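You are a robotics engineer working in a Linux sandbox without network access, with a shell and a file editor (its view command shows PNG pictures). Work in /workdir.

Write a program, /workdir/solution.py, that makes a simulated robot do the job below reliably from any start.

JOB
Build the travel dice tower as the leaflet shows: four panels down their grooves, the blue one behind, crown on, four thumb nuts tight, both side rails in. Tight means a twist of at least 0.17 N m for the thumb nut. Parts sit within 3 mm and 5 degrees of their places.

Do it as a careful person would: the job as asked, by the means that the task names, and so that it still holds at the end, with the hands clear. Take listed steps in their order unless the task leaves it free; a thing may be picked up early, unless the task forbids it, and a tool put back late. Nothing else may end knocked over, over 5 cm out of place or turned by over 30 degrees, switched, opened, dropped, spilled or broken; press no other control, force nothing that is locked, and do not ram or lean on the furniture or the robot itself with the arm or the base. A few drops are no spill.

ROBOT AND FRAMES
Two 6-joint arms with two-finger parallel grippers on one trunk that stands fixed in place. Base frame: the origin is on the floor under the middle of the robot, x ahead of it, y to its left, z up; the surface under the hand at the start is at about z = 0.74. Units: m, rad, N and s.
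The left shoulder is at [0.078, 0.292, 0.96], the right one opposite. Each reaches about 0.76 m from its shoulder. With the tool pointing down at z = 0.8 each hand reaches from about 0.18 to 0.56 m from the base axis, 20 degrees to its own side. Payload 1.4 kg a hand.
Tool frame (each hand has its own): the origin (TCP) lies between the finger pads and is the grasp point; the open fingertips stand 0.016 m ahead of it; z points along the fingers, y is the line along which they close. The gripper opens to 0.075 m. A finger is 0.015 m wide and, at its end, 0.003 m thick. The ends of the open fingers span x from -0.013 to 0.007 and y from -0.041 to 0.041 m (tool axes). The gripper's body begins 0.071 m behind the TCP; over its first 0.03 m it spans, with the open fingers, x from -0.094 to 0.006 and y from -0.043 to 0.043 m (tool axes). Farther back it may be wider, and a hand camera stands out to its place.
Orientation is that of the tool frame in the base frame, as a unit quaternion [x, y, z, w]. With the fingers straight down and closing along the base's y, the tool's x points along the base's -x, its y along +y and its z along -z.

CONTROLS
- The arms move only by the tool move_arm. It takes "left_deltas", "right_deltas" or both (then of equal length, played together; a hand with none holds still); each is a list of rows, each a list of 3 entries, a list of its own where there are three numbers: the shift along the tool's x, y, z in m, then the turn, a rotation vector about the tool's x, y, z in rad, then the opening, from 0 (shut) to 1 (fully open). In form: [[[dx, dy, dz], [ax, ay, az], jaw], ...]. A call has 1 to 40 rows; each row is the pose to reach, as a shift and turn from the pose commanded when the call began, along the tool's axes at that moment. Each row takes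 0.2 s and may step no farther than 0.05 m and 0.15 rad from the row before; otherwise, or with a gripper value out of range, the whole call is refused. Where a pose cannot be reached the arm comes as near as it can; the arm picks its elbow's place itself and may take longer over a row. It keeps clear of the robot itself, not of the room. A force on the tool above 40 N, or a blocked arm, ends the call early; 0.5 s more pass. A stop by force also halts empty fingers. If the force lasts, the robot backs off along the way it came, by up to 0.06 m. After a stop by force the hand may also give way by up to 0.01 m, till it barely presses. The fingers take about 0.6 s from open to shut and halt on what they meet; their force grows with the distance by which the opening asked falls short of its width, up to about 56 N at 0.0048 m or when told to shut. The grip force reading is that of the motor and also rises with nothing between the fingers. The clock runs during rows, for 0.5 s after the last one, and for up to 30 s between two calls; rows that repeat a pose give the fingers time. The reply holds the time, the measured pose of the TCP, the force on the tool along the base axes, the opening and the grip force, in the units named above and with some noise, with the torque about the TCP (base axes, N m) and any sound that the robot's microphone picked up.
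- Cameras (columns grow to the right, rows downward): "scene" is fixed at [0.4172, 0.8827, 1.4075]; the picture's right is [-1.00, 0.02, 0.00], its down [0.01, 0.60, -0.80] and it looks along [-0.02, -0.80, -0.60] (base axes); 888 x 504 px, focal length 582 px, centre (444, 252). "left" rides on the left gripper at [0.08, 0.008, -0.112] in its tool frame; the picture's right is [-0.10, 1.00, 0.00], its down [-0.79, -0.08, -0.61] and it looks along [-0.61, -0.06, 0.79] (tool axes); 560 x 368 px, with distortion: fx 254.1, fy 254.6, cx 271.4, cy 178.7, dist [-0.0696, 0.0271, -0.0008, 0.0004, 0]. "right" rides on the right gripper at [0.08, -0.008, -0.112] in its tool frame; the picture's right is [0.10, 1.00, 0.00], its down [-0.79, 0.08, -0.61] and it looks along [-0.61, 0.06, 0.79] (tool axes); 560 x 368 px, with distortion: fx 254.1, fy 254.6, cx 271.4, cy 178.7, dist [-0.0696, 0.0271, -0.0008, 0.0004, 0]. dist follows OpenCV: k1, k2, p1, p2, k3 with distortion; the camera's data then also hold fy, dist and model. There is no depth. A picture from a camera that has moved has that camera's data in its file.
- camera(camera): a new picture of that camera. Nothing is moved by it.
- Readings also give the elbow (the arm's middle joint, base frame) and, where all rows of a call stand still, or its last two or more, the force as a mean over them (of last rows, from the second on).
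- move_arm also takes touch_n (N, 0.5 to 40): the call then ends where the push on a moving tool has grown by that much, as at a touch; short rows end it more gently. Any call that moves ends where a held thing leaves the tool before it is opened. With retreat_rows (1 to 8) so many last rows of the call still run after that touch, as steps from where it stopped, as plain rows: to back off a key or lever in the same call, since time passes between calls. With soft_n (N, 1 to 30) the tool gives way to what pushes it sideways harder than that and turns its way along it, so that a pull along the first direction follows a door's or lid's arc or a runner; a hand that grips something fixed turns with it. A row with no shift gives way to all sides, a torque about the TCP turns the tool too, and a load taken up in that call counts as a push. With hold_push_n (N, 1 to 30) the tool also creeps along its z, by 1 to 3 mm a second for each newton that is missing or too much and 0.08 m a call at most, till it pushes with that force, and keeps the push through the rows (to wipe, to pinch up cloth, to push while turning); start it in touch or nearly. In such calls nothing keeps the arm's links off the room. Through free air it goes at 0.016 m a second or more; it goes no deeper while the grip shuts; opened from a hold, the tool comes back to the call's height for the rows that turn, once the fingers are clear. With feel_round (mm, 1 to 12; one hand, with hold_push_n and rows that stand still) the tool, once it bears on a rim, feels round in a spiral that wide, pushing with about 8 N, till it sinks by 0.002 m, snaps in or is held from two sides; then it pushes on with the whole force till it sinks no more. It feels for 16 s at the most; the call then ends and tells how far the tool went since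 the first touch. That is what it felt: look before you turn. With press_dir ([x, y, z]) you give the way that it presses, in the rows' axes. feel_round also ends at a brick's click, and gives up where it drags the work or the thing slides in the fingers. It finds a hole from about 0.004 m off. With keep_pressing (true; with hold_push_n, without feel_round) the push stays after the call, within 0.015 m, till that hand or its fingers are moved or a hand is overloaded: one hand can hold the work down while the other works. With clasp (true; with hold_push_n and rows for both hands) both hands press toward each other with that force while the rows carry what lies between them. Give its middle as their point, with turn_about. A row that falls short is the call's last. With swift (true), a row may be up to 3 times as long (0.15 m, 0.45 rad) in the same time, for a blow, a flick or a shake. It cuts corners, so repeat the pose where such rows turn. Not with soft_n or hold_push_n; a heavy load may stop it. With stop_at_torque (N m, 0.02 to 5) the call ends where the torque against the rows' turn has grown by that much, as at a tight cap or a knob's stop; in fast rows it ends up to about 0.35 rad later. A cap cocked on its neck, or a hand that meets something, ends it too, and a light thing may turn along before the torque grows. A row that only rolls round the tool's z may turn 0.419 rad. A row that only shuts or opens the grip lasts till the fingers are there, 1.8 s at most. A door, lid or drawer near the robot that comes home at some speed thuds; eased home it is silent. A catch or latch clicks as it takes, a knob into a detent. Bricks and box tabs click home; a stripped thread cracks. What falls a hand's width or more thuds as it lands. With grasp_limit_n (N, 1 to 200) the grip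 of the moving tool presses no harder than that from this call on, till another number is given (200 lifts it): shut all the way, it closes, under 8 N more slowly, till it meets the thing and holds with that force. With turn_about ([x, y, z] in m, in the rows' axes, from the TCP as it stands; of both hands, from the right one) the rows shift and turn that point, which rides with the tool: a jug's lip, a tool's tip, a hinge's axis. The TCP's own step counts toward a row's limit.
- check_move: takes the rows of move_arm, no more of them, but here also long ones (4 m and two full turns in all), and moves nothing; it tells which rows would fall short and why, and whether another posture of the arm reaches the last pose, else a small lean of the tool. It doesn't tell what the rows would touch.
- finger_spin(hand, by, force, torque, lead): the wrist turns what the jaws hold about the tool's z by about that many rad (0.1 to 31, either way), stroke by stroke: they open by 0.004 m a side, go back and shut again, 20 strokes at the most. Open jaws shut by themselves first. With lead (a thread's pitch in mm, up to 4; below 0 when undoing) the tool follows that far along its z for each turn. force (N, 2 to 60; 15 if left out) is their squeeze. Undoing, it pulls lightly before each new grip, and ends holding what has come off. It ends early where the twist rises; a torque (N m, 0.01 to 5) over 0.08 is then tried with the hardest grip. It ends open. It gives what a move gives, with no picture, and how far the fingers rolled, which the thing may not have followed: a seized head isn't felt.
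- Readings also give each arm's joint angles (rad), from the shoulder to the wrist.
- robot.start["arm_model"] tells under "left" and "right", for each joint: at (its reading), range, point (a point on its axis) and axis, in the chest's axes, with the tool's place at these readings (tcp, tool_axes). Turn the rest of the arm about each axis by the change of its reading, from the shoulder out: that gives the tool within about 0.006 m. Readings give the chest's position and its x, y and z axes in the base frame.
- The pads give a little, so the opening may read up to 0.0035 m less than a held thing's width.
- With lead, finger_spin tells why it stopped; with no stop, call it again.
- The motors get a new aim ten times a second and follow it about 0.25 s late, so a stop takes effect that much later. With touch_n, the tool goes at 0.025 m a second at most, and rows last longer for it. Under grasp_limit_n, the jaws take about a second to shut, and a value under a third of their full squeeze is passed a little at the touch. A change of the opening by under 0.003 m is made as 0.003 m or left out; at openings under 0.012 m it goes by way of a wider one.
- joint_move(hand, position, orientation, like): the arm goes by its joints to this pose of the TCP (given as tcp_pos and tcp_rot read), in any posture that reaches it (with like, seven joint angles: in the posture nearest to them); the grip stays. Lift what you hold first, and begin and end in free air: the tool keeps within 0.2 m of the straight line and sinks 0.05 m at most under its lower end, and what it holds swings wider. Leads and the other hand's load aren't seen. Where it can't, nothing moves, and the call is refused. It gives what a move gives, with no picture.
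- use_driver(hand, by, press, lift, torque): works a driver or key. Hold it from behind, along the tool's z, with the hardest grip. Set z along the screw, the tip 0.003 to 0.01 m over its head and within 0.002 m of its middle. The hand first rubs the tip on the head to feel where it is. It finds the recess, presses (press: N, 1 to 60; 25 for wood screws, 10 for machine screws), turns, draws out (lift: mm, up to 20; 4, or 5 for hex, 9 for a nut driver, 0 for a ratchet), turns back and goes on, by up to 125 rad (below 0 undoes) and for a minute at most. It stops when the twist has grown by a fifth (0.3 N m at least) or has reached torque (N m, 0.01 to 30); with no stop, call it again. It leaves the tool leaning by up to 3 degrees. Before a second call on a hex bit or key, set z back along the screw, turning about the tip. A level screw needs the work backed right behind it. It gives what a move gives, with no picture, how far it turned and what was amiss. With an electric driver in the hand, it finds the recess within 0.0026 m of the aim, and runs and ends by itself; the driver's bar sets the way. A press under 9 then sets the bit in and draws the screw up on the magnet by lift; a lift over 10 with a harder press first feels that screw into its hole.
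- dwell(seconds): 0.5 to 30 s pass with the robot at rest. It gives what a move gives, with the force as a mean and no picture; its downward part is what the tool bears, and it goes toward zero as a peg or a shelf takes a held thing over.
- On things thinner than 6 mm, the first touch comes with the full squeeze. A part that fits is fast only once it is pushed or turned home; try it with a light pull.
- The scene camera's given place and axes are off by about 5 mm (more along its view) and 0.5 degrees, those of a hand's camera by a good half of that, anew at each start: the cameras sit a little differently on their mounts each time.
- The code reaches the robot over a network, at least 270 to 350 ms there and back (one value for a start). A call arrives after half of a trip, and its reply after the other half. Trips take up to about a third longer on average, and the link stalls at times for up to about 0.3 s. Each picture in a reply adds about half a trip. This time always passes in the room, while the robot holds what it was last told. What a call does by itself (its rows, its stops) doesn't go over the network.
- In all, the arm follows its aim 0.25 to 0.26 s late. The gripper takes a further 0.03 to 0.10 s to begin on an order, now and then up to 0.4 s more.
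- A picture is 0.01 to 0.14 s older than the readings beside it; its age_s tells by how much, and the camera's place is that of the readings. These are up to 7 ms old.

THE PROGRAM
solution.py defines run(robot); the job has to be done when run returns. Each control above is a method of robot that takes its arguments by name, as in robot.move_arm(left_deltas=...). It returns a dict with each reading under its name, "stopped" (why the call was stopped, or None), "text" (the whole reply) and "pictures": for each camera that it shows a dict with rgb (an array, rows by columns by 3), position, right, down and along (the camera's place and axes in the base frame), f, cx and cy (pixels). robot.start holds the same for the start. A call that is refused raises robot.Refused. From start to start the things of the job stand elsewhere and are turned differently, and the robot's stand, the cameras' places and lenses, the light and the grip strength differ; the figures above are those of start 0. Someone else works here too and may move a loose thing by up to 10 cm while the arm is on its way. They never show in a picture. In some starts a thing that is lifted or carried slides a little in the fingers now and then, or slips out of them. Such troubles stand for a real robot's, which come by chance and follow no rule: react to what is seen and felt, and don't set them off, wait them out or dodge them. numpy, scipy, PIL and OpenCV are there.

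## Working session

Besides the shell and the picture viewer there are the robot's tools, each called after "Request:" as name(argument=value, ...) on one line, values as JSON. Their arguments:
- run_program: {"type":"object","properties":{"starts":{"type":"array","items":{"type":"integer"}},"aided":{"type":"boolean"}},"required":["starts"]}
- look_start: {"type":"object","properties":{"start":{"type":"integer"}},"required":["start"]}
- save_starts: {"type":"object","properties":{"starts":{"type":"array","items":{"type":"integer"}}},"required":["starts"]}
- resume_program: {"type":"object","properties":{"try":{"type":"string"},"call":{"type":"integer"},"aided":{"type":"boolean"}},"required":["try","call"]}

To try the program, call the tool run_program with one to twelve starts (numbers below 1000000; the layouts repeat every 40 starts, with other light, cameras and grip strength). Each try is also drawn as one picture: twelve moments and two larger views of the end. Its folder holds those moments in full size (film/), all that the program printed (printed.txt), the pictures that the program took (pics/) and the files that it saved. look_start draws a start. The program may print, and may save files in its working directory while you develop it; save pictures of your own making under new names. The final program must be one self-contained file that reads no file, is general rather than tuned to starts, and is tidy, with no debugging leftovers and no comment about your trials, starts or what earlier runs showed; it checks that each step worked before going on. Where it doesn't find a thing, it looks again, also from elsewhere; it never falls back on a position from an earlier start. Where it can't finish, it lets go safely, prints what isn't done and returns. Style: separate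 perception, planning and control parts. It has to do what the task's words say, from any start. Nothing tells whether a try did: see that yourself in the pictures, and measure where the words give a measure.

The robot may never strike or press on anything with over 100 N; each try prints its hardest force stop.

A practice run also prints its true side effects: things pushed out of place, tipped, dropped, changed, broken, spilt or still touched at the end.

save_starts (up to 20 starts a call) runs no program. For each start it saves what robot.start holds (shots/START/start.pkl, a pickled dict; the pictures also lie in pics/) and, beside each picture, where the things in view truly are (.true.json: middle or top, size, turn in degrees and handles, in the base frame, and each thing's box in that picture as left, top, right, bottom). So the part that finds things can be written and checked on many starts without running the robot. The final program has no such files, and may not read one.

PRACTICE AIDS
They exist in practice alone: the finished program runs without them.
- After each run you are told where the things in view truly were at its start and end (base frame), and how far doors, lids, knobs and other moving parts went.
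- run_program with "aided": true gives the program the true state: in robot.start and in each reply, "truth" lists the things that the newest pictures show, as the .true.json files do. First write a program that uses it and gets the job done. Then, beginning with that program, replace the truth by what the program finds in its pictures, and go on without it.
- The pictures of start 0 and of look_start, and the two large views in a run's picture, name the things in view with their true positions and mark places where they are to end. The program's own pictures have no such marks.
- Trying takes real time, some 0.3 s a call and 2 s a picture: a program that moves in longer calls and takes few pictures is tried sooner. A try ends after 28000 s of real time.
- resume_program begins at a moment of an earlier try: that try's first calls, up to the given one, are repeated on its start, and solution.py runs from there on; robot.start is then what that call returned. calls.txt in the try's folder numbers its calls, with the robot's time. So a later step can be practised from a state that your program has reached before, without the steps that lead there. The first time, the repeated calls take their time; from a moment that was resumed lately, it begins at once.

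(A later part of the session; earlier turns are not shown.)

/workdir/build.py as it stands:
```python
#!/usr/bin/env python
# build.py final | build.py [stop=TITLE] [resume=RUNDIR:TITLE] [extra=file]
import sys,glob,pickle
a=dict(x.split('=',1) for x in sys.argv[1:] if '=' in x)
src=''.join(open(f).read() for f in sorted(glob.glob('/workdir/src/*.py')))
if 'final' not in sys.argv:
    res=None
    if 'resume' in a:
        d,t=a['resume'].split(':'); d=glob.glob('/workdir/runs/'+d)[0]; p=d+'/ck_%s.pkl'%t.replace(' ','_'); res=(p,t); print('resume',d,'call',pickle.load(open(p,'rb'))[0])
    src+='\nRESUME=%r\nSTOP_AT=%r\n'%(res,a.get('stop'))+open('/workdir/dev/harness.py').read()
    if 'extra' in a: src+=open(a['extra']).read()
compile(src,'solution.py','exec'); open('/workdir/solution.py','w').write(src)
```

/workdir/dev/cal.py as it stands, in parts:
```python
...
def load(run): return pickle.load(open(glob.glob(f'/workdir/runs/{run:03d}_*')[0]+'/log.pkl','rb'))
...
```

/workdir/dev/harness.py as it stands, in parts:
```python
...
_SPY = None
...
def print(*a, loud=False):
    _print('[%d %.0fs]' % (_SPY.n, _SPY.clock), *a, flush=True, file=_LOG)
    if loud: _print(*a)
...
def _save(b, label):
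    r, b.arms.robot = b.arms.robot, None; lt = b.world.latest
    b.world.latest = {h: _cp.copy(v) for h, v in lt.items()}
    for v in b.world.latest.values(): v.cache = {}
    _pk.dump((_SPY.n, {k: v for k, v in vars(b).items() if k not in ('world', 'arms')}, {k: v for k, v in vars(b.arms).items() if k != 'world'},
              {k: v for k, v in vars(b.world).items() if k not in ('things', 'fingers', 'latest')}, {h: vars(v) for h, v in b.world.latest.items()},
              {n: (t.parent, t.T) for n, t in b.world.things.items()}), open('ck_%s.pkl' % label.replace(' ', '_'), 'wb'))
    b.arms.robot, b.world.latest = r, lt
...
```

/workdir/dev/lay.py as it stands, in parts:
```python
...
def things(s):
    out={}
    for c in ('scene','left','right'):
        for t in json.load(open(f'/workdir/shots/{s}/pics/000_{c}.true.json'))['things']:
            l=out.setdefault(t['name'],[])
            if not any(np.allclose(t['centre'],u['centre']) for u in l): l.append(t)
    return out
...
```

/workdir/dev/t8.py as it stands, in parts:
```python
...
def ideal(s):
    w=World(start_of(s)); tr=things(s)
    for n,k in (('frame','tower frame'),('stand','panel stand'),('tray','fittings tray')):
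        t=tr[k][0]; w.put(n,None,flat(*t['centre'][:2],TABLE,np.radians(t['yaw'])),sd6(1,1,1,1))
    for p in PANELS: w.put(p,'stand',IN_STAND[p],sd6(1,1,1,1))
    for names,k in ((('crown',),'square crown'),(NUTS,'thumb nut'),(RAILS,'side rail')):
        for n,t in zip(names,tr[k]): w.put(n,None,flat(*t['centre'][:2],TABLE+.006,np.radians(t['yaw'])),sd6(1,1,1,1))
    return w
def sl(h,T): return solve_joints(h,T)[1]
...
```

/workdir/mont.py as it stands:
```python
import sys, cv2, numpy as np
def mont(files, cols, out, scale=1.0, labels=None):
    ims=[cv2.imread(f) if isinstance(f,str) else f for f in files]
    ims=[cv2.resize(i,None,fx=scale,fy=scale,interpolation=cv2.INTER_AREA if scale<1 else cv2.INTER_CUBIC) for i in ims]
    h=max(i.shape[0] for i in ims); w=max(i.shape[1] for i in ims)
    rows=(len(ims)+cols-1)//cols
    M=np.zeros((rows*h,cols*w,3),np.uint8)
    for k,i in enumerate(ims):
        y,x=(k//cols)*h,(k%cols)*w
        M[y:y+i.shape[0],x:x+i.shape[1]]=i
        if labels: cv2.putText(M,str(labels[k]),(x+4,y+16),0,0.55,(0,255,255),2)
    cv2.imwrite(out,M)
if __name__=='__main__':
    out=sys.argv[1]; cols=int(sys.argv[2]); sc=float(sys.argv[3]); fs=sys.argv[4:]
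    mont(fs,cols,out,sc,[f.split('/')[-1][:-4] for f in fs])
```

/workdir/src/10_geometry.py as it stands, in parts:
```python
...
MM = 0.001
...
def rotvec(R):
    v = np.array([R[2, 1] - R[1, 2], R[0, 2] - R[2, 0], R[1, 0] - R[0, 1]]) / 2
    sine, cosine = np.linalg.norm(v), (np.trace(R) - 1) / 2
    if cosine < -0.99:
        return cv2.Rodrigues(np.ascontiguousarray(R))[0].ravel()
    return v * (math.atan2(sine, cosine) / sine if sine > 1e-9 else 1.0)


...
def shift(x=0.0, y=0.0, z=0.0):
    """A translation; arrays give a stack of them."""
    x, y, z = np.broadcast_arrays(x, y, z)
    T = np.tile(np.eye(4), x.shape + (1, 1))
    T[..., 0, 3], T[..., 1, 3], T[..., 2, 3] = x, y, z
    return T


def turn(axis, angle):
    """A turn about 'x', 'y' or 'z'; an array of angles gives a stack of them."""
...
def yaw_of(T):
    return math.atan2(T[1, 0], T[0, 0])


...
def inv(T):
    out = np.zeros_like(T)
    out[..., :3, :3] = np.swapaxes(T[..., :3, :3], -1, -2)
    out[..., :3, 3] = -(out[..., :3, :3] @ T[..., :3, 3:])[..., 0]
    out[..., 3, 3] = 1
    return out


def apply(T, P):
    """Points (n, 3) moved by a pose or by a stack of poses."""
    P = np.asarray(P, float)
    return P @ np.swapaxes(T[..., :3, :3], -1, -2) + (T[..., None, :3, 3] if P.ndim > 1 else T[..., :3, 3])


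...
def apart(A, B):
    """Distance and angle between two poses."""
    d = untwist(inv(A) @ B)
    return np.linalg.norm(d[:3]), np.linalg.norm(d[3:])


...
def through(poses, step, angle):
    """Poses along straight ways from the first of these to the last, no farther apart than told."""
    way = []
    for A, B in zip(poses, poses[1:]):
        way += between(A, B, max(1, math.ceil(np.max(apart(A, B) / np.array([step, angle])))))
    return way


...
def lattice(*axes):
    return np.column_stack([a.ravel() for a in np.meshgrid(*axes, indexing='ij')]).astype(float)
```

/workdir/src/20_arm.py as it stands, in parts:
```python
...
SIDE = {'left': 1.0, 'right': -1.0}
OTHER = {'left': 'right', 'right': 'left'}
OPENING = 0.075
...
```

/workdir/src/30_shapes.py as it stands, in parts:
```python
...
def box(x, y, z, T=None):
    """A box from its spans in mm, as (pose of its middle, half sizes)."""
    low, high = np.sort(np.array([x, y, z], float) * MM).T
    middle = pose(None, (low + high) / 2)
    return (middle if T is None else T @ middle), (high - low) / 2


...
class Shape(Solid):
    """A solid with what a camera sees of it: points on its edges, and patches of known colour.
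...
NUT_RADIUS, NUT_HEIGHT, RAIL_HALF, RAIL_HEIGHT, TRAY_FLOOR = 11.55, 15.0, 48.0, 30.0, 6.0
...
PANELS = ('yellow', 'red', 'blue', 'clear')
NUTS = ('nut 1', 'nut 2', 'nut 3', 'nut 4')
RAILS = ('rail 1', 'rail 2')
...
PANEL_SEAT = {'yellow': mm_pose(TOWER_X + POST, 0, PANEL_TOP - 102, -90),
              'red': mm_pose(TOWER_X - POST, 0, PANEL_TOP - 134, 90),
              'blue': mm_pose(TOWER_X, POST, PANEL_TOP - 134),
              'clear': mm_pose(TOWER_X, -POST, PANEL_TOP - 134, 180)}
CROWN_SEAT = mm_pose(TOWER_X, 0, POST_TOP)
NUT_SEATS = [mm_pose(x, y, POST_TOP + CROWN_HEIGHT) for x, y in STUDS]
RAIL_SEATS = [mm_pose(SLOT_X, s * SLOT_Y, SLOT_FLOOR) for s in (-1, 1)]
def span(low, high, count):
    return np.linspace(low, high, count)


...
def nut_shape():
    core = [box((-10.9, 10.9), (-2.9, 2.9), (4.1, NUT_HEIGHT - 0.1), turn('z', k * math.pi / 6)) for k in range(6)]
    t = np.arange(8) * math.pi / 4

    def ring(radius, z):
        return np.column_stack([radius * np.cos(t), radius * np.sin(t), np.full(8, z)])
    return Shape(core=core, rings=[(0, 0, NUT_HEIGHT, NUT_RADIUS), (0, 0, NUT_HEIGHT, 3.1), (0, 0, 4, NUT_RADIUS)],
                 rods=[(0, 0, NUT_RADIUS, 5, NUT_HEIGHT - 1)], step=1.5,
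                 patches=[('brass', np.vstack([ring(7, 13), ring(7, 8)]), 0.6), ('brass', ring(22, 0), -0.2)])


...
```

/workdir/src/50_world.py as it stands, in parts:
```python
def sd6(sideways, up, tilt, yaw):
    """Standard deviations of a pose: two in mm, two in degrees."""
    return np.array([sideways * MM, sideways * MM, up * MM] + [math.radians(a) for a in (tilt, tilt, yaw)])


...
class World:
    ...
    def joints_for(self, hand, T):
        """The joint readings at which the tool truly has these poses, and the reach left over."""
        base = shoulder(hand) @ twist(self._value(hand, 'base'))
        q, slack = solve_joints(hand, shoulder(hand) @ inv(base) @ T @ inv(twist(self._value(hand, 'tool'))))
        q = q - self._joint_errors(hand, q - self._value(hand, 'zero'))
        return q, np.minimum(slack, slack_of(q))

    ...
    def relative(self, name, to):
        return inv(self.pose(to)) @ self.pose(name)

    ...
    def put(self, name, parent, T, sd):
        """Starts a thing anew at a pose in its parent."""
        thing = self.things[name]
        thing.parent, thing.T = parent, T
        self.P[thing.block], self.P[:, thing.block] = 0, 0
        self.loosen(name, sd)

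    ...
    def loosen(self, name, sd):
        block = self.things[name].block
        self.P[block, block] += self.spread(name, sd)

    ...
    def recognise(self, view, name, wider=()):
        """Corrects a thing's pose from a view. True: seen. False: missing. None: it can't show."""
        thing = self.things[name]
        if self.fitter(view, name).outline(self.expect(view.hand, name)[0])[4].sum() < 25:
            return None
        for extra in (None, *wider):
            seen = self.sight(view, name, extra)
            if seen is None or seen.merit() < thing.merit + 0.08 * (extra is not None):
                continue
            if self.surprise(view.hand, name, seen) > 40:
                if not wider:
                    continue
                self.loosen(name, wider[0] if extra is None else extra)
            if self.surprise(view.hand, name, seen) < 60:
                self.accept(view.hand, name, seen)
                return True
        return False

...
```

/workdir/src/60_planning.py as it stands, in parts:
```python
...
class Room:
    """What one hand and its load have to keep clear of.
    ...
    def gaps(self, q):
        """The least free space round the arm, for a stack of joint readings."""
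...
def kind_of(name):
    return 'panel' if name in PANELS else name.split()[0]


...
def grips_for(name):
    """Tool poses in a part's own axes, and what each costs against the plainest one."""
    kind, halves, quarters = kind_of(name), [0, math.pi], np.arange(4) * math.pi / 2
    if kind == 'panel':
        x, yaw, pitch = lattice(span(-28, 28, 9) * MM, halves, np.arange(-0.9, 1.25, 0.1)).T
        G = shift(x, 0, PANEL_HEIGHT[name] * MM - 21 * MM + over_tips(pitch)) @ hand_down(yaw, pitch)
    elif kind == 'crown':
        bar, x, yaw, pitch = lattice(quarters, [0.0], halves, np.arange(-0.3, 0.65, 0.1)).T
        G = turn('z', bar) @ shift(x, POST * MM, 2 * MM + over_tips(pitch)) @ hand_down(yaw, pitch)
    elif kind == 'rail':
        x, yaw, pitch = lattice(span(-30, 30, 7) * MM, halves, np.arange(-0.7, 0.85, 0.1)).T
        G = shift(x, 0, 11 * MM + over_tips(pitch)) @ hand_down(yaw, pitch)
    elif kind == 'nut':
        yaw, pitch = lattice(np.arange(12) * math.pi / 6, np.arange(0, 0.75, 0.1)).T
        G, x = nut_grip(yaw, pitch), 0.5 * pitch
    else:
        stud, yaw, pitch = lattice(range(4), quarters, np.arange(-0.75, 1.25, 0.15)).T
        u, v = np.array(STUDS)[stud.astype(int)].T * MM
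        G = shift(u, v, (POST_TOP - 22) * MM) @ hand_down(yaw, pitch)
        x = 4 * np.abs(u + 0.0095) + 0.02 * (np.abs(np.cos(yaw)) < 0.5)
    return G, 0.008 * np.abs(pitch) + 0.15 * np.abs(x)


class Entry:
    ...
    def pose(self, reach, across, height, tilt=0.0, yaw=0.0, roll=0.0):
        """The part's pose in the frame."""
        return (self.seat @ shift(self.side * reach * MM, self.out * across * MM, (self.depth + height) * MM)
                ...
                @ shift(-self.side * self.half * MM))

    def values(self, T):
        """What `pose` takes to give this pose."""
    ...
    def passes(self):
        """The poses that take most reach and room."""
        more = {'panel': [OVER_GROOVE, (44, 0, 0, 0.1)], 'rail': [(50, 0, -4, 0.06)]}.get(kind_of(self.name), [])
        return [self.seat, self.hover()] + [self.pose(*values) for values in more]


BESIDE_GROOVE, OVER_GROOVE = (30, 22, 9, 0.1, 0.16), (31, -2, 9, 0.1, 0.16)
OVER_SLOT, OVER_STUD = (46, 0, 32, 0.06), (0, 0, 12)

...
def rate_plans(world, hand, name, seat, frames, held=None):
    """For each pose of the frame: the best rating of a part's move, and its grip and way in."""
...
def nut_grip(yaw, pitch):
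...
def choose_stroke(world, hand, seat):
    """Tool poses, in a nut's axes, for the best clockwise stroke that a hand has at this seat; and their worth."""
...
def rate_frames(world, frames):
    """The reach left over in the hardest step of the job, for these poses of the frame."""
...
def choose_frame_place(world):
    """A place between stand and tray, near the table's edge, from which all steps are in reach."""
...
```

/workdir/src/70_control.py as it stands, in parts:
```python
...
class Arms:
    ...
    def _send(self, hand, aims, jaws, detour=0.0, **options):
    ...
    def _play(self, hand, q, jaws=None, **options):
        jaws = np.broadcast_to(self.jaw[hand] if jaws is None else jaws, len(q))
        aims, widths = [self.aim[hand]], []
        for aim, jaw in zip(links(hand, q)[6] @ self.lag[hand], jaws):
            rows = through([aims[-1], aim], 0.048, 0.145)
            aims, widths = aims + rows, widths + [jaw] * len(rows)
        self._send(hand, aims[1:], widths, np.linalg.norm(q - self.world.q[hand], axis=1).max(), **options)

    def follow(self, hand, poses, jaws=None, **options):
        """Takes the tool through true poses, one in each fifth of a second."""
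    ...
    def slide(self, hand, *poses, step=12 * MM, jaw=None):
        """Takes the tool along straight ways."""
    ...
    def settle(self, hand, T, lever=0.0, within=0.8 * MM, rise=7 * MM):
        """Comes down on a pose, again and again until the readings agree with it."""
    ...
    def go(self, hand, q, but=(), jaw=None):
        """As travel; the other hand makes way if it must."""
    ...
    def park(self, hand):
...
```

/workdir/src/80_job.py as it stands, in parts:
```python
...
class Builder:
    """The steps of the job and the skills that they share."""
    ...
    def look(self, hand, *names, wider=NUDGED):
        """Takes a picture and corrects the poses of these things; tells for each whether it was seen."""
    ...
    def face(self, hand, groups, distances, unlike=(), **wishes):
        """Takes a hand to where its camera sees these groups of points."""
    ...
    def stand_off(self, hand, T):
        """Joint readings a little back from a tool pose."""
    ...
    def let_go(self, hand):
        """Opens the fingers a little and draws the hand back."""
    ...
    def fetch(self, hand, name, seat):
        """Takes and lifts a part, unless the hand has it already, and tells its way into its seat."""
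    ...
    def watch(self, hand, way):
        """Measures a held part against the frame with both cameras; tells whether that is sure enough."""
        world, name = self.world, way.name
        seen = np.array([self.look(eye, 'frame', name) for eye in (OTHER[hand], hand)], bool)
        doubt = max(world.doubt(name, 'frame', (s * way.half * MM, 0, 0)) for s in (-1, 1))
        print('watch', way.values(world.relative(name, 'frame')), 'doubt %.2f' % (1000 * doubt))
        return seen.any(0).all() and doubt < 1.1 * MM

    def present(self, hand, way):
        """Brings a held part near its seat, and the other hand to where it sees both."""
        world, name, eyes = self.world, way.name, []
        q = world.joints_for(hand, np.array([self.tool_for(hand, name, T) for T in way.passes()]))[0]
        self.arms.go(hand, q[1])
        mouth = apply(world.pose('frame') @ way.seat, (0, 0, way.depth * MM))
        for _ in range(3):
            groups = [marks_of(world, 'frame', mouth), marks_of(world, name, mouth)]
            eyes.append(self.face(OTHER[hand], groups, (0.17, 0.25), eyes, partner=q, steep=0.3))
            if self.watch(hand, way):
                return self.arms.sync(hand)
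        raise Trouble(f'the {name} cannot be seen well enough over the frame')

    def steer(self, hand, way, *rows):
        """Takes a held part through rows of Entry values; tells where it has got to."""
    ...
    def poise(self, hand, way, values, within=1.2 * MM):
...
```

View /workdir/v/m.png

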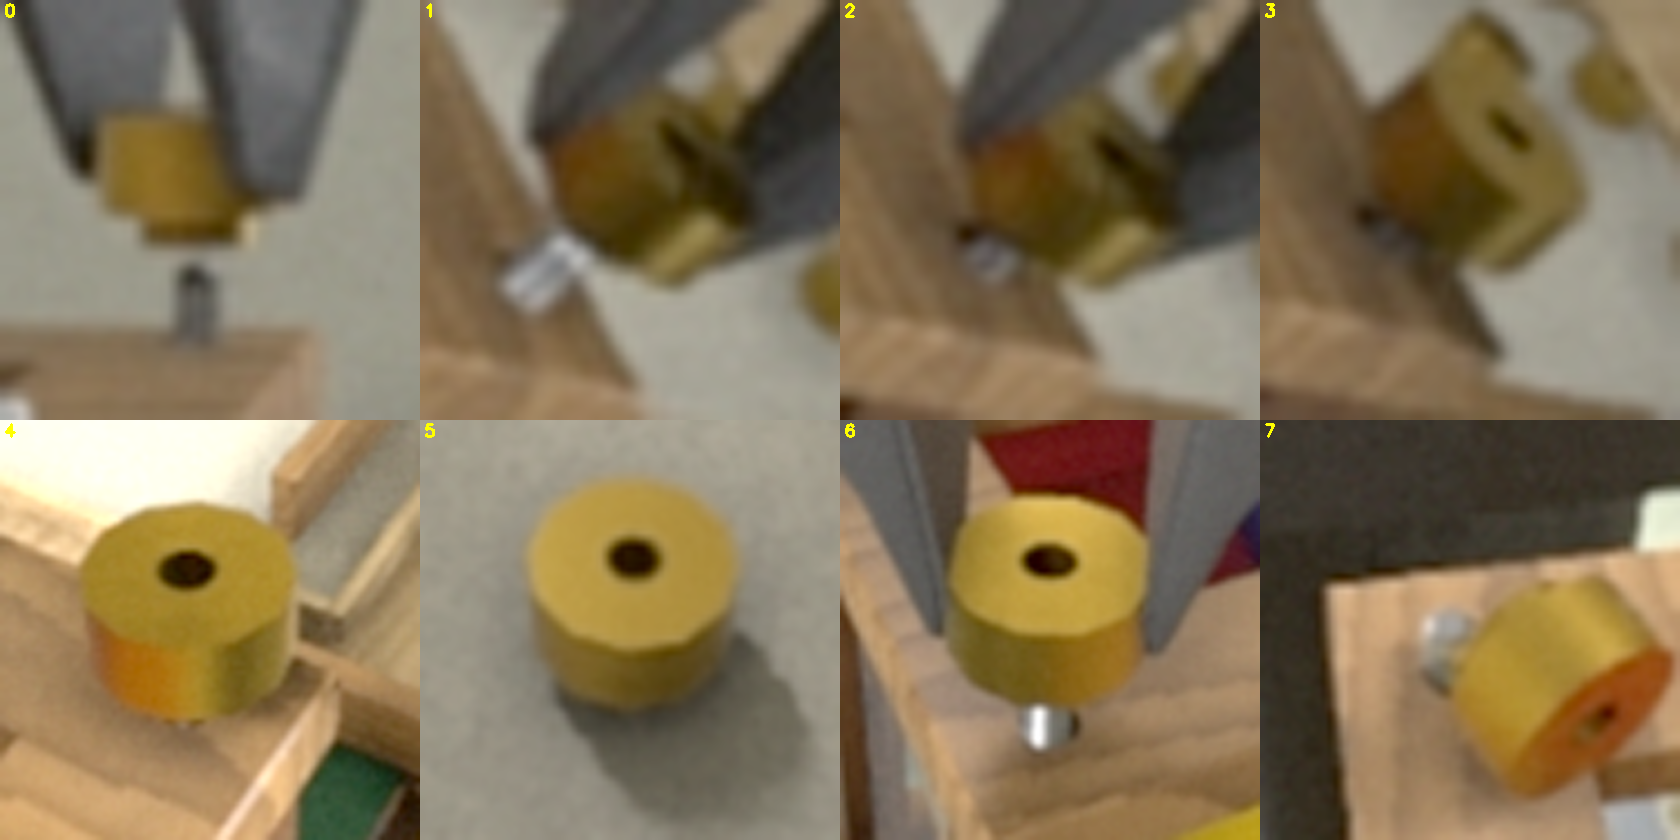

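```bash
cd /workdir; cat dev/t8.py | head -40; cat dev/t9.py; cat > /tmp/a.py <<'E'
exec(open('/workdir/dev/off.py').read())
for r in ['013_start0','013_start11','013_start12','013_start33']:
    L=pickle.load(open(f'/workdir/runs/{r}/calls.pkl','rb')); D={h:[] for h in SIDE}
    for a,b in zip(L,L[1:]):
        if a['f']=='move_arm':
            h='left' if 'left_deltas' in a['kw'] else 'right'
            if a['r'][h+'_grip_width']>0.04: D[h].append((np.array(a['r'][h+'_tcp_pos'])-b['aim'][h][:3,3])*1e3)
    for h in SIDE: print(r,h,len(D[h]),np.mean(D[h],0),np.std(D[h],0),np.abs(D[h]).max(0))
E
python /tmp/a.py
```

```text
exec(open('/workdir/dev/off.py').read()); from lay import things
# feasibility of frame poses, nominal arms
def ideal(s):
    w=World(start_of(s)); tr=things(s)
    for n,k in (('frame','tower frame'),('stand','panel stand'),('tray','fittings tray')):
        t=tr[k][0]; w.put(n,None,flat(*t['centre'][:2],TABLE,np.radians(t['yaw'])),sd6(1,1,1,1))
    for p in PANELS: w.put(p,'stand',IN_STAND[p],sd6(1,1,1,1))
    for names,k in ((('crown',),'square crown'),(NUTS,'thumb nut'),(RAILS,'side rail')):
        for n,t in zip(names,tr[k]): w.put(n,None,flat(*t['centre'][:2],TABLE+.006,np.radians(t['yaw'])),sd6(1,1,1,1))
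    return w
def sl(h,T): return solve_joints(h,T)[1]
def grid(*a): return lattice(*a).T
def tipz(p): return 16*np.cos(p)+np.where(p>0,10*np.sin(p),-5*np.sin(p))
def clear(shape_list,G,opening):
    B=hand_balls(opening); P=apply(G,B[:,:3]); return (Solid(shape_list).distance(P)-B[:,3]).min(1)
FR=frame_shape(); fr=FR.boxes+[box((x-3,x+3),(y-3,y+3),(150,174)) for x,y in STUDS]
def tower(k): return fr+[b for p in PANELS[:k] for b in panel_boxes(p,PANEL_SEAT[p])]
def analyse(w,Fs):
    out={}
    for k,p in enumerate(PANELS):
        x,yaw,pit=grid([-20,-10,0,10,20],[0,np.pi],np.arange(-.9,.91,.15))
        G=shift(x*MM,0,(PANEL_HEIGHT[p]-5)*MM)@hand_down(yaw,pit)
        pick=np.minimum(sl('left',w.pose(p)@G),sl('left',shift(0,0,.04)@w.pose(p)@G))
        best=np.full(len(Fs),-1.)
        for flip in ((0,) if k<2 else (0,np.pi)):
            S=PANEL_SEAT[p]@turn('z',flip); ok=(clear(tower(k),S@G,.02)>.002)&(pick>.01)
            if not ok.any(): continue
            up=shift(0,0,(PANEL_HEIGHT[p]+12)*MM)
            v=np.minimum(sl('left',Fs[:,None]@S@G[ok]),sl('left',Fs[:,None]@up@S@G[ok]))
            best=np.maximum(best,np.minimum(v,pick[ok]).max(1))
        out[p]=best
    full=tower(4)+crown_shape().placed(CROWN_SEAT)
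    b,yaw,pit=grid(np.arange(4)*np.pi/2,[0,np.pi],np.arange(-.45,.46,.15))
    G=turn('z',b)@shift(0,.045,(1.5+tipz(pit))*MM)@hand_down(yaw,pit)
    pick=sl('right',w.pose('crown')@G); best=np.full(len(Fs),-1.)
    for k in range(4):
        best=np.maximum(best,np.minimum(sl('right',Fs[:,None]@shift(0,0,.03)@CROWN_SEAT@turn('z',k*np.pi/2)@G),pick).max(1))
    out['crown']=best
    yaws=np.radians(np.arange(0,360,10))
    for h,pits in (('right',(0,)),('right',(-.35,0,.35)),('left',(0,)),('left',(-.35,0,.35))):
exec(open('/workdir/dev/t8.py').read().split("def sl(")[0])
for s in map(int,sys.argv[1:]):
    w=ideal(s); w.table_edge=w.pose('tray')[0,3]-.205; t0=time.time()
    F=choose_frame_place(w); t1=time.time()
    txt='%2d F %.3f %.3f %4d r%3d |'%(s,F[0,3],F[1,3],np.degrees(yaw_of(F)),1000*rate_frames(w,F[None])[0])
    for n,h,S in [(n,'left',PANEL_SEAT[n]) for n in PANELS]+[('crown','right',CROWN_SEAT)]+[(n,'right',S) for n,S in zip(RAILS,RAIL_SEATS)]:
        r,p=rate_plans(w,h,n,S,F[None]); G=p[0][0] if p[0] else np.eye(4)
        txt+=' %s %2d p%3d'%(n[:2],1000*r[0],np.degrees(np.arcsin(G[2,0]))*-1)
    t2=time.time(); legs=[]
    for k in range(5):
        way=frame_way(w,F); h,G,c=choose_frame_grip(w,way); legs.append('%s %d/%d gap%d'%(h and h[0],c,len(way),1000*frame_room(w,way).min()))
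        if c<=0: break
        w.things['frame'].T=way[c-1]
        if c==len(way): break
    print(txt,legs,'%.1fs %.1fs'%(t1-t0,time.time()-t2),flush=True)
013_start0 left 17 [ 0.624 -0.447  1.305] [0.676 0.718 1.882] [1.507 1.654 5.427]
013_start0 right 16 [-0.037  0.253  0.233] [0.586 0.813 1.581] [1.133 1.698 2.486]
013_start11 left 18 [ 0.12  -0.023  0.241] [0.709 0.669 1.052] [1.368 1.553 2.664]
013_start11 right 21 [0.558 0.293 0.463] [1.002 0.867 0.604] [1.837 2.257 1.55 ]
013_start12 left 14 [0.119 0.17  0.378] [0.668 0.504 1.083] [1.239 1.521 2.958]
013_start12 right 28 [ 0.106 -0.053  0.847] [0.798 0.677 1.489] [1.844 1.533 5.533]
013_start33 left 16 [ 0.249 -0.265  0.809] [0.566 0.841 1.174] [1.468 2.007 3.245]
013_start33 right 14 [ 0.341 -0.323  0.177] [0.952 0.893 1.462] [2.667 1.922 2.565]
```

```bash
cd /workdir; python - <<'E'
from dev.ed import *
sub(60,"""        yaw, pitch = lattice(np.arange(12) * math.pi / 6, np.arange(0, 0.75, 0.1)).T
        G, x = nut_grip(yaw, pitch), 0.5 * pitch
""","""        yaw, pitch = lattice(np.arange(12) * math.pi / 6, np.arange(-0.6, 0.9, 0.1)).T
        G, x = nut_grip(yaw, pitch), 0.1 * (pitch - 0.2)
""")
sub(60,"""'rail': [(50, 0, -4, 0.06)]}.get(kind_of(self.name), [])""","""'rail': [(50, 0, -4, 0.06)],
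                'nut': [(0, 0, 0, 0, FIRST_TURN / 2), (0, 0, 0, 0, FIRST_TURN)]}.get(kind_of(self.name), [])""")
sub(60,"OVER_SLOT, OVER_STUD = (46, 0, 32, 0.06), (0, 0, 12)","OVER_SLOT, OVER_STUD, FIRST_TURN = (46, 0, 32, 0.06), (0, 0, 12), 1.2")
E
cat > dev/t10.py <<'E'
exec(open('/workdir/dev/t8.py').read().split("def sl(")[0])
for s in map(int,sys.argv[1:]):
    w=ideal(s); w.table_edge=w.pose('tray')[0,3]-.205; t0=time.time()
    F=choose_frame_place(w); t1=time.time(); w.things['frame'].T=F
    for p in PANELS: w.put(p,'frame',PANEL_SEAT[p],sd6(1,1,1,1))
    txt='%2d F %.3f %.3f %4d r%3d |'%(s,F[0,3],F[1,3],np.degrees(yaw_of(F)),1000*rate_frames(w,F[None])[0])
    for n,h,S in [('crown','right',CROWN_SEAT)]+[(n,'right',S) for n,S in zip(NUTS,NUT_SEATS)]+[(n,'right',S) for n,S in zip(RAILS,RAIL_SEATS)]:
        r,p=rate_plans(w,h,n,S,F[None]); G=p[0][0] if p[0] else np.eye(4)
        txt+=' %s %3d p%3d'%(n[:2],max(1000*r[0],-99),np.degrees(np.arctan2(G[2,0],-G[2,2]))*-1)
        if n in NUTS: txt+=' (%.1f %.1f)'%tuple(choose_stroke(w,h,S)[0] for h in SIDE)
        w.put(n,'frame',S,sd6(1,1,1,1))
    print(txt,'%.1fs %.1fs'%(t1-t0,time.time()-t1),flush=True)
E
(python dev/t10.py $(seq 0 19) > /tmp/a.txt &  python dev/t10.py $(seq 20 39) > /tmp/b.txt; wait); cat /tmp/a.txt /tmp/b.txt
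```

```text
 0 F 0.367 0.124  -70 r 28 | cr  35 p 34 nu  32 p 45 (3.9 0.4) nu -30 p 45 (3.8 0.0) nu  35 p 28 (3.8 1.6) nu  31 p 45 (3.9 0.7) ra  37 p 34 ra  37 p 40 4.2s 12.2s
 1 F 0.293 -0.006  -90 r 31 | cr  39 p  5 nu  38 p 17 (3.8 3.8) nu  36 p 22 (3.8 1.9) nu  38 p 17 (3.8 3.8) nu  38 p 17 (3.8 3.8) ra  37 p 34 ra  37 p 34 4.4s 11.7s
 2 F 0.397 -0.053 -100 r 31 | cr  39 p 11 nu  36 p 22 (3.8 2.4) nu  33 p 40 (1.9 1.1) nu  38 p 17 (3.2 3.9) nu  38 p 17 (1.1 2.9) ra  37 p 34 ra  37 p 34 4.6s 12.2s
 3 F 0.372 0.099  -90 r 28 | cr  37 p 34 nu  32 p 45 (3.8 0.7) nu  -6 p 45 (3.8 0.0) nu  35 p 28 (3.9 1.6) nu  32 p 45 (3.8 1.0) ra  37 p 34 ra  37 p 34 4.7s 12.2s
 4 F 0.351 0.048  -90 r 28 | cr  38 p 22 nu  34 p 34 (3.8 1.2) nu  32 p 45 (3.8 0.7) nu  38 p 17 (3.8 3.8) nu  35 p 28 (3.8 1.6) ra  37 p 34 ra  37 p 34 4.7s 11.7s
 5 F 0.386 -0.015 -100 r 30 | cr  38 p 17 nu  35 p 28 (3.8 1.6) nu  33 p 40 (3.2 1.0) nu  38 p 17 (3.8 3.8) nu  36 p 22 (1.7 2.4) ra  37 p 34 ra  37 p 28 4.6s 11.6s
 6 F 0.293 0.003  -90 r 31 | cr  39 p  5 nu  38 p 17 (3.8 3.4) nu  35 p 28 (3.9 1.6) nu  38 p 17 (3.8 3.8) nu  38 p 17 (3.8 3.8) ra  37 p 34 ra  37 p 34 4.9s 11.9s
 7 F 0.293 0.058  -90 r 30 | cr  38 p 17 nu  35 p 28 (3.8 0.7) nu  33 p 40 (3.9 1.0) nu  38 p 17 (3.9 3.8) nu  37 p 17 (3.8 2.8) ra  37 p 28 ra  37 p 34 4.4s 11.2s
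 8 F 0.348 -0.017  -80 r 31 | cr  39 p 11 nu  38 p 17 (3.8 3.5) nu  34 p 34 (3.8 1.3) nu  38 p 17 (3.8 3.8) nu  38 p 17 (3.4 3.2) ra  37 p 34 ra  37 p 34 4.5s 11.6s
 9 F 0.382 0.108  -80 r 28 | cr  31 p 34 nu  32 p 45 (3.8 0.7) nu -28 p 45 (3.8 0.0) nu  35 p 28 (3.8 1.5) nu  23 p 45 (3.9 0.7) ra  37 p 34 ra  37 p 34 4.0s 11.0s
10 F 0.313 0.109  -80 r 28 | cr  38 p 28 nu  33 p 40 (2.0 0.3) nu  13 p 45 (3.9 0.3) nu  38 p 17 (3.8 2.8) nu  33 p 40 (3.8 1.2) ra  37 p 34 ra  37 p 34 4.4s 11.7s
11 F 0.293 -0.018  -90 r 31 | cr  39 p  5 nu  38 p 17 (3.8 3.8) nu  36 p 22 (3.8 2.2) nu  38 p 17 (3.9 3.8) nu  38 p 17 (3.8 3.8) ra  37 p 34 ra  37 p 34 3.7s 11.8s
12 F 0.299 -0.024  -90 r 31 | cr  39 p  5 nu  38 p 17 (3.8 3.8) nu  36 p 22 (3.8 2.2) nu  38 p 17 (3.9 3.8) nu  38 p 17 (3.8 3.9) ra  37 p 34 ra  37 p 34 5.0s 11.2s
13 F 0.397 0.079  -90 r 28 | cr  37 p 34 nu  32 p 45 (3.8 0.7) nu -11 p 45 (3.8 0.0) nu  35 p 28 (3.8 1.7) nu  32 p 45 (3.6 0.9) ra  37 p 34 ra  37 p 34 4.0s 11.5s
14 F 0.293 0.052  -90 r 31 | cr  38 p 17 nu  35 p 28 (3.8 0.8) nu  34 p 34 (3.8 1.0) nu  38 p 17 (3.9 3.8) nu  38 p 17 (3.8 3.1) ra  37 p 34 ra  37 p 34 4.0s 11.6s
15 F 0.358 -0.048  -90 r 31 | cr  39 p  5 nu  38 p 17 (3.8 3.8) nu  35 p 28 (3.8 1.6) nu  38 p 17 (3.8 3.9) nu  38 p 17 (1.8 3.9) ra  37 p 34 ra  37 p 34 4.6s 11.1s
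16 F 0.293 -0.024  -90 r 31 | cr  39 p  5 nu  38 p 17 (3.9 3.8) nu  36 p 22 (3.8 2.5) nu  38 p 17 (3.9 3.8) nu  38 p 17 (3.8 3.9) ra  37 p 34 ra  37 p 34 4.0s 11.1s
17 F 0.402 0.104  -80 r 26 | cr  23 p 34 nu  27 p 45 (3.8 0.7) nu -39 p 45 (3.8 0.0) nu  34 p 34 (3.9 1.4) nu  17 p 45 (3.9 0.6) ra  37 p 34 ra  37 p 34 4.3s 11.7s
18 F 0.313 -0.039 -100 r 31 | cr  39 p  5 nu  38 p 17 (3.9 3.9) nu  36 p 22 (3.8 2.2) nu  38 p 17 (3.8 3.8) nu  38 p 17 (3.2 3.8) ra  37 p 34 ra  37 p 34 3.9s 11.7s
19 F 0.293 0.068  -90 r 30 | cr  38 p 17 nu  34 p 34 (3.9 0.6) nu  33 p 40 (3.9 0.9) nu  38 p 17 (3.9 3.8) nu  36 p 22 (3.8 2.4) ra  37 p 34 ra  37 p 34 4.0s 11.4s
20 F 0.293 0.001  -90 r 31 | cr  39 p  5 nu  38 p 17 (3.8 3.5) nu  35 p 28 (3.9 1.7) nu  38 p 17 (3.8 3.8) nu  38 p 17 (3.8 3.8) ra  37 p 34 ra  37 p 34 4.5s 12.4s
21 F 0.342 0.037  -80 r 29 | cr  38 p 17 nu  36 p 22 (3.8 1.9) nu  32 p 45 (3.8 0.9) nu  38 p 17 (3.9 3.9) nu  36 p 22 (3.8 1.9) ra  37 p 34 ra  37 p 34 4.3s 11.9s
22 F 0.293 0.053  -90 r 31 | cr  38 p 17 nu  35 p 28 (3.8 0.8) nu  33 p 40 (3.9 1.0) nu  38 p 17 (3.9 3.8) nu  38 p 17 (3.8 2.8) ra  37 p 34 ra  37 p 34 4.6s 12.6s
23 F 0.319 -0.016  -90 r 31 | cr  39 p  5 nu  38 p 17 (3.8 3.6) nu  35 p 28 (3.9 1.6) nu  38 p 17 (3.8 3.9) nu  38 p 17 (3.8 3.9) ra  37 p 34 ra  37 p 34 4.9s 12.2s
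24 F 0.293 0.058  -90 r 30 | cr  38 p 17 nu  35 p 28 (3.8 0.7) nu  33 p 40 (3.9 1.0) nu  38 p 17 (3.9 3.8) nu  37 p 17 (3.8 2.8) ra  37 p 34 ra  37 p 34 4.5s 12.3s
25 F 0.293 0.028  -90 r 31 | cr  39 p 11 nu  36 p 22 (3.9 1.4) nu  34 p 34 (3.8 1.3) nu  38 p 17 (3.8 3.9) nu  38 p 17 (3.9 3.6) ra  37 p 34 ra  37 p 34 4.1s 11.7s
26 F 0.316 -0.051  -90 r 31 | cr  39 p  5 nu  38 p 17 (3.9 3.8) nu  36 p 22 (3.8 2.7) nu  38 p 17 (3.9 3.8) nu  38 p 17 (2.9 3.8) ra  37 p 34 ra  37 p 28 4.5s 12.2s
27 F 0.345 0.066  -80 r 28 | cr  38 p 22 nu  34 p 34 (3.9 0.9) nu  23 p 45 (3.8 0.7) nu  38 p 17 (3.8 3.6) nu  34 p 34 (3.9 1.3) ra  37 p 34 ra  37 p 34 4.2s 11.7s
28 F 0.293 -0.020  -90 r 31 | cr  39 p  5 nu  38 p 17 (3.9 3.8) nu  36 p 22 (3.8 2.2) nu  38 p 17 (3.9 3.8) nu  38 p 17 (3.8 3.9) ra  37 p 34 ra  36 p 22 4.8s 12.1s
29 F 0.323 0.060  -90 r 28 | cr  38 p 17 nu  34 p 34 (3.8 0.9) nu  32 p 45 (3.8 0.8) nu  38 p 17 (3.8 3.8) nu  35 p 28 (3.8 1.8) ra  37 p 34 ra  37 p 34 4.0s 11.8s
30 F 0.313 0.094  -80 r 28 | cr  38 p 22 nu  34 p 34 (3.9 0.4) nu  24 p 45 (3.8 0.6) nu  38 p 17 (3.8 3.4) nu  34 p 34 (3.9 1.3) ra  37 p 34 ra  37 p 34 4.8s 11.7s
31 F 0.293 0.018  -90 r 31 | cr  39 p 11 nu  38 p 17 (3.9 1.8) nu  35 p 28 (3.8 1.3) nu  38 p 17 (3.8 3.9) nu  38 p 17 (3.8 3.8) ra  37 p 34 ra  37 p 34 4.1s 11.9s
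32 F 0.397 0.042  -80 r 28 | cr  38 p 28 nu  34 p 34 (3.8 1.2) nu   4 p 45 (3.8 0.5) nu  38 p 17 (3.9 3.2) nu  34 p 34 (3.1 1.1) ra  37 p 34 ra  37 p 34 4.0s 10.9s
33 F 0.411 0.075  -90 r 28 | cr  27 p 34 nu  32 p 45 (3.8 0.7) nu -18 p 45 (3.8 0.0) nu  35 p 28 (3.9 1.6) nu  30 p 45 (3.1 0.8) ra  37 p 34 ra  37 p 34 4.0s 11.9s
34 F 0.397 0.069  -90 r 28 | cr  37 p 34 nu  33 p 40 (3.8 0.8) nu  -4 p 45 (3.9 0.0) nu  36 p 22 (3.8 1.9) nu  32 p 45 (3.5 1.0) ra  37 p 34 ra  37 p 34 4.0s 11.4s
35 F 0.387 -0.077 -100 r 31 | cr  39 p 11 nu  36 p 17 (3.8 3.4) nu  34 p 28 (1.9 1.4) nu  38 p 17 (2.8 3.8) nu  38 p 17 (1.0 3.8) ra  37 p 34 ra  37 p 34 3.7s 11.9s
36 F 0.383 0.010 -100 r 28 | cr  38 p 22 nu  34 p 34 (3.8 1.3) nu  32 p 45 (3.8 0.8) nu  38 p 17 (3.9 3.8) nu  35 p 28 (2.4 1.8) ra  37 p 34 ra  37 p 34 4.0s 10.9s
37 F 0.313 0.011  -80 r 31 | cr  39 p 11 nu  38 p 17 (3.8 3.4) nu  34 p 34 (3.9 1.4) nu  38 p 17 (3.8 3.8) nu  38 p 17 (3.8 3.5) ra  37 p 28 ra  37 p 34 4.2s 11.8s
38 F 0.305 -0.032  -90 r 31 | cr  39 p  5 nu  38 p 17 (3.8 3.9) nu  36 p 22 (3.8 2.4) nu  38 p 17 (3.9 3.9) nu  38 p 17 (3.8 3.9) ra  37 p 34 ra  37 p 34 4.6s 11.5s
39 F 0.315 0.105  -80 r 28 | cr  38 p 28 nu  33 p 40 (3.8 0.4) nu  14 p 45 (3.9 0.4) nu  38 p 17 (3.8 2.8) nu  33 p 40 (3.8 1.2) ra  37 p 34 ra  37 p 34 4.1s 11.4s
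```

```bash
cd /workdir; python - <<'E'
from dev.ed import *
sub(30,"""    return Shape(core=core, rings=[(0, 0, NUT_HEIGHT, NUT_RADIUS), (0, 0, NUT_HEIGHT, 3.1), (0, 0, 4, NUT_RADIUS)],
                 rods=[(0, 0, NUT_RADIUS, 5, NUT_HEIGHT - 1)], step=1.5,""","""    return Shape(core=core, rings=[(0, 0, NUT_HEIGHT, NUT_RADIUS), (0, 0, NUT_HEIGHT, 3.1), (0, 0, 3.2, NUT_RADIUS), (0, 0, 0, 7)],
                 rods=[(0, 0, NUT_RADIUS, 4, NUT_HEIGHT - 1)], step=1.5,""")
sub(30,"(4.1, NUT_HEIGHT - 0.1), turn('z', k * math.pi / 6)) for k in range(6)]","(3.3, NUT_HEIGHT - 0.1), turn('z', k * math.pi / 6)) for k in range(6)]\n    core += [box((-6.2, 6.2), (-2.6, 2.6), (0.1, 3.3), turn('z', k * math.pi / 4)) for k in range(4)]")
sub(50,"[4].sum() < 25:","[4].sum() < (18 if name in NUTS else 25):")
sub(70,"""        aims, widths = [self.aim[hand]], []
""","""        aims, widths, stride = [self.aim[hand]], [], 3 if options.get('swift') else 1
""")
sub(70,"through([aims[-1], aim], 0.048, 0.145)","through([aims[-1], aim], 0.048 * stride, 0.145 * stride)")
sub(80,"""            eyes.append(self.face(OTHER[hand], groups, (0.17, 0.25), eyes, partner=q, steep=0.3))""",
"""            near, steep = ((0.11, 0.19), 0.0) if name in NUTS else ((0.17, 0.25), 0.3)
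            eyes.append(self.face(OTHER[hand], groups, near, eyes, partner=q, steep=steep))""")
sub(80,"doubt < 1.1 * MM","doubt < (0.6 if name in NUTS else 1.1) * MM")
E
cat > dev/x_nut.py <<'E'
def _nut_test(self):
    world, arms, hand = self.world, self.arms, 'right'
    name, seat = 'nut 1', NUT_SEATS[2]
    def tr():
        self.look(hand, 'frame', name)
        print('TRUTH', [(x['centre'], x['yaw'], x['tilt'], x['foot_top_z'][0]) for x in _SPY.truth if x['name'] in ('tower frame', 'thumb nut') and x['centre'][2] > 0.8], (world.relative(name, 'frame')[:3, 3] - seat[:3, 3]) / MM)
    way = self.fetch(hand, name, seat)
    self.present(hand, way)
    self.poise(hand, way, (0, 0, 5))
    self.watch(hand, way)
    for radius in (2.5, 4.5, 6):
        self.poise(hand, way, (0, 0, 3.5), 0.8 * MM)
        t = np.arange(1, int(6 * radius)); wide = radius * np.minimum(t / (len(t) - 3), (len(t) - t) / 3)
        at = self.steer(hand, way, *np.column_stack([wide * np.cos(0.9 * t), wide * np.sin(0.9 * t), np.maximum(3 - 1.5 * t, -5)]))
        self.watch(hand, way); tr()
        if way.values(world.relative(name, 'frame'))[2] < 0: break
    else: return
    self.steer(hand, way, (0, 0, 4), (0, 0, 4)); tr()
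    self.steer(hand, way, (0, 0, -5), (0, 0, -5)); tr()
    self.steer(hand, way, *[(0, 0, -5, 0, a) for a in span(0, FIRST_TURN, 10)]); tr()
    at = self.steer(hand, way, *[(0, 0, 4, 0, FIRST_TURN)] * 2); tr()
    self.steer(hand, way, *[(0, 0, -3, 0, FIRST_TURN)] * 2); tr()
    world.put(name, 'frame', seat @ shift(0, 0, 0.006), sd6(0.3, 1, 0.3, 0.1))
    self.let_go(hand)
    G = choose_stroke(world, hand, seat)[1]
    def nut(): return world.pose('frame') @ seat @ shift(0, 0, world.relative(name, 'frame')[2, 3] - seat[2, 3])
    if Room(world, hand).gaps(world.joints_for(hand, nut() @ G)[0]).min() < 0: arms.park('left')
    arms.go(hand, self.stand_off(hand, nut() @ G[0]), jaw=OPENING)
    tr()
    arms.slide(hand, nut() @ G[0] @ shift(0, 0, -0.02), jaw=0.04)
    arms.settle(hand, nut() @ G[0])
    def err(g): return np.r_[apply(inv(nut()) @ world.pose(hand) @ inv(g), (0, 0, 0)) / MM, rotvec((inv(nut()) @ world.pose(hand) @ inv(g))[:3, :3])]
    arms.lag[hand] = np.eye(4)
    for k in range(16):
        print('start err', err(G[0]), arms.reply[hand + '_ft_torque'])
        arms._send(hand, [arms.aim[hand]], [0], grasp_limit_n=15); w = world.opening[hand]
        if w < 0.018: break
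        try: arms.follow(hand, nut() @ G[1:], stop_at_torque=0.15)
        except Trouble as t:
            print(t); stop = True
        else: stop = False
        print('end err', w, world.opening[hand], arms.reply[hand + '_grip_force'], err(G[-1]), arms.reply[hand + '_ft_torque'], arms.reply[hand + '_force'])
        world.loosen(name, sd6(0, 0.6, 0, 0))
        tr()
        if stop and world.relative(name, 'frame')[2, 3] - seat[2, 3] < 0.002: break
        arms._send(hand, [arms.aim[hand]], [0.04])
        here = np.argmin([apart(world.pose(hand), T)[1] for T in nut() @ G])
        arms.follow(hand, nut() @ G[np.r_[here:-1:-3, 0, 0]], swift=True)
    _save(self, 'tight')
_steps = Builder.steps
Builder.steps = lambda self: [(t, s) for t, s in _steps(self) if 'rail' not in t] + [('fit the rail 1', lambda: _nut_test(self))]
Builder.insist = lambda self, t, s: s() or True
E
python build.py resume=013_start12:'fit the rail 1' extra=dev/x_nut.py
```

```text
resume /workdir/runs/013_start12 call 184
```

Request:
resume_program(try="013_start12", call=184, aided=true)

```text
start 12: the program ran to its end; ended at 681 s after 93 calls; force stops 0; side effects: tower nut is still touched; picture: runs/016_start12/film.png
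truly, at the start (base frame, m): tower frame middle [0.452, -0.024, 0.827], turned -89.0 degrees; short yellow panel middle [0.358, 0.329, 0.798], turned -101.0 degrees; clear panel middle [0.36, 0.21, 0.815], turned -101.0 degrees; blue panel middle [0.466, 0.308, 0.815], turned -101.0 degrees; tall red panel middle [0.419, 0.199, 0.814], turned -101.0 degrees; square crown middle [0.453, -0.272, 0.752], turned -88.0 degrees; side rail middle [0.365, -0.39, 0.761], turned -88.0 degrees; side rail middle [0.36, -0.265, 0.761], turned -88.0 degrees; thumb nut middle [0.495, -0.37, 0.753], turned -88.0 degrees; thumb nut middle [0.497, -0.426, 0.753], turned -88.0 degrees; thumb nut middle [0.437, -0.372, 0.753], turned -88.0 degrees; thumb nut middle [0.439, -0.428, 0.753], turned -88.0 degrees; fittings tray middle [0.432, -0.325, 0.746], turned -88.0 degrees; panel stand middle [0.401, 0.261, 0.753], turned -101.0 degrees; travel tower leaflet middle [0.708, -0.25, 0.873], turned -86.0 degrees
truly, at the end (base frame, m): tower frame middle [0.307, -0.038, 0.827], turned -90.0 degrees; short yellow panel middle [0.306, -0.004, 0.841], turned -180.0 degrees; clear panel middle [0.262, 0.017, 0.825], turned -90.0 degrees; tall red panel middle [0.307, 0.038, 0.825], turned 0.0 degrees; square crown middle [0.307, 0.018, 0.899], turned -180.0 degrees; side rail middle [0.364, -0.391, 0.761], turned -88.0 degrees; thumb nut middle [0.495, -0.37, 0.753], turned -88.0 degrees; thumb nut middle [0.497, -0.426, 0.753], turned -88.0 degrees; thumb nut middle [0.262, -0.028, 0.912], turned -155.0 degrees; panel stand middle [0.401, 0.261, 0.753], turned -101.0 degrees; fittings tray middle [0.432, -0.325, 0.746], turned -88.0 degrees
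ALL DONE
```

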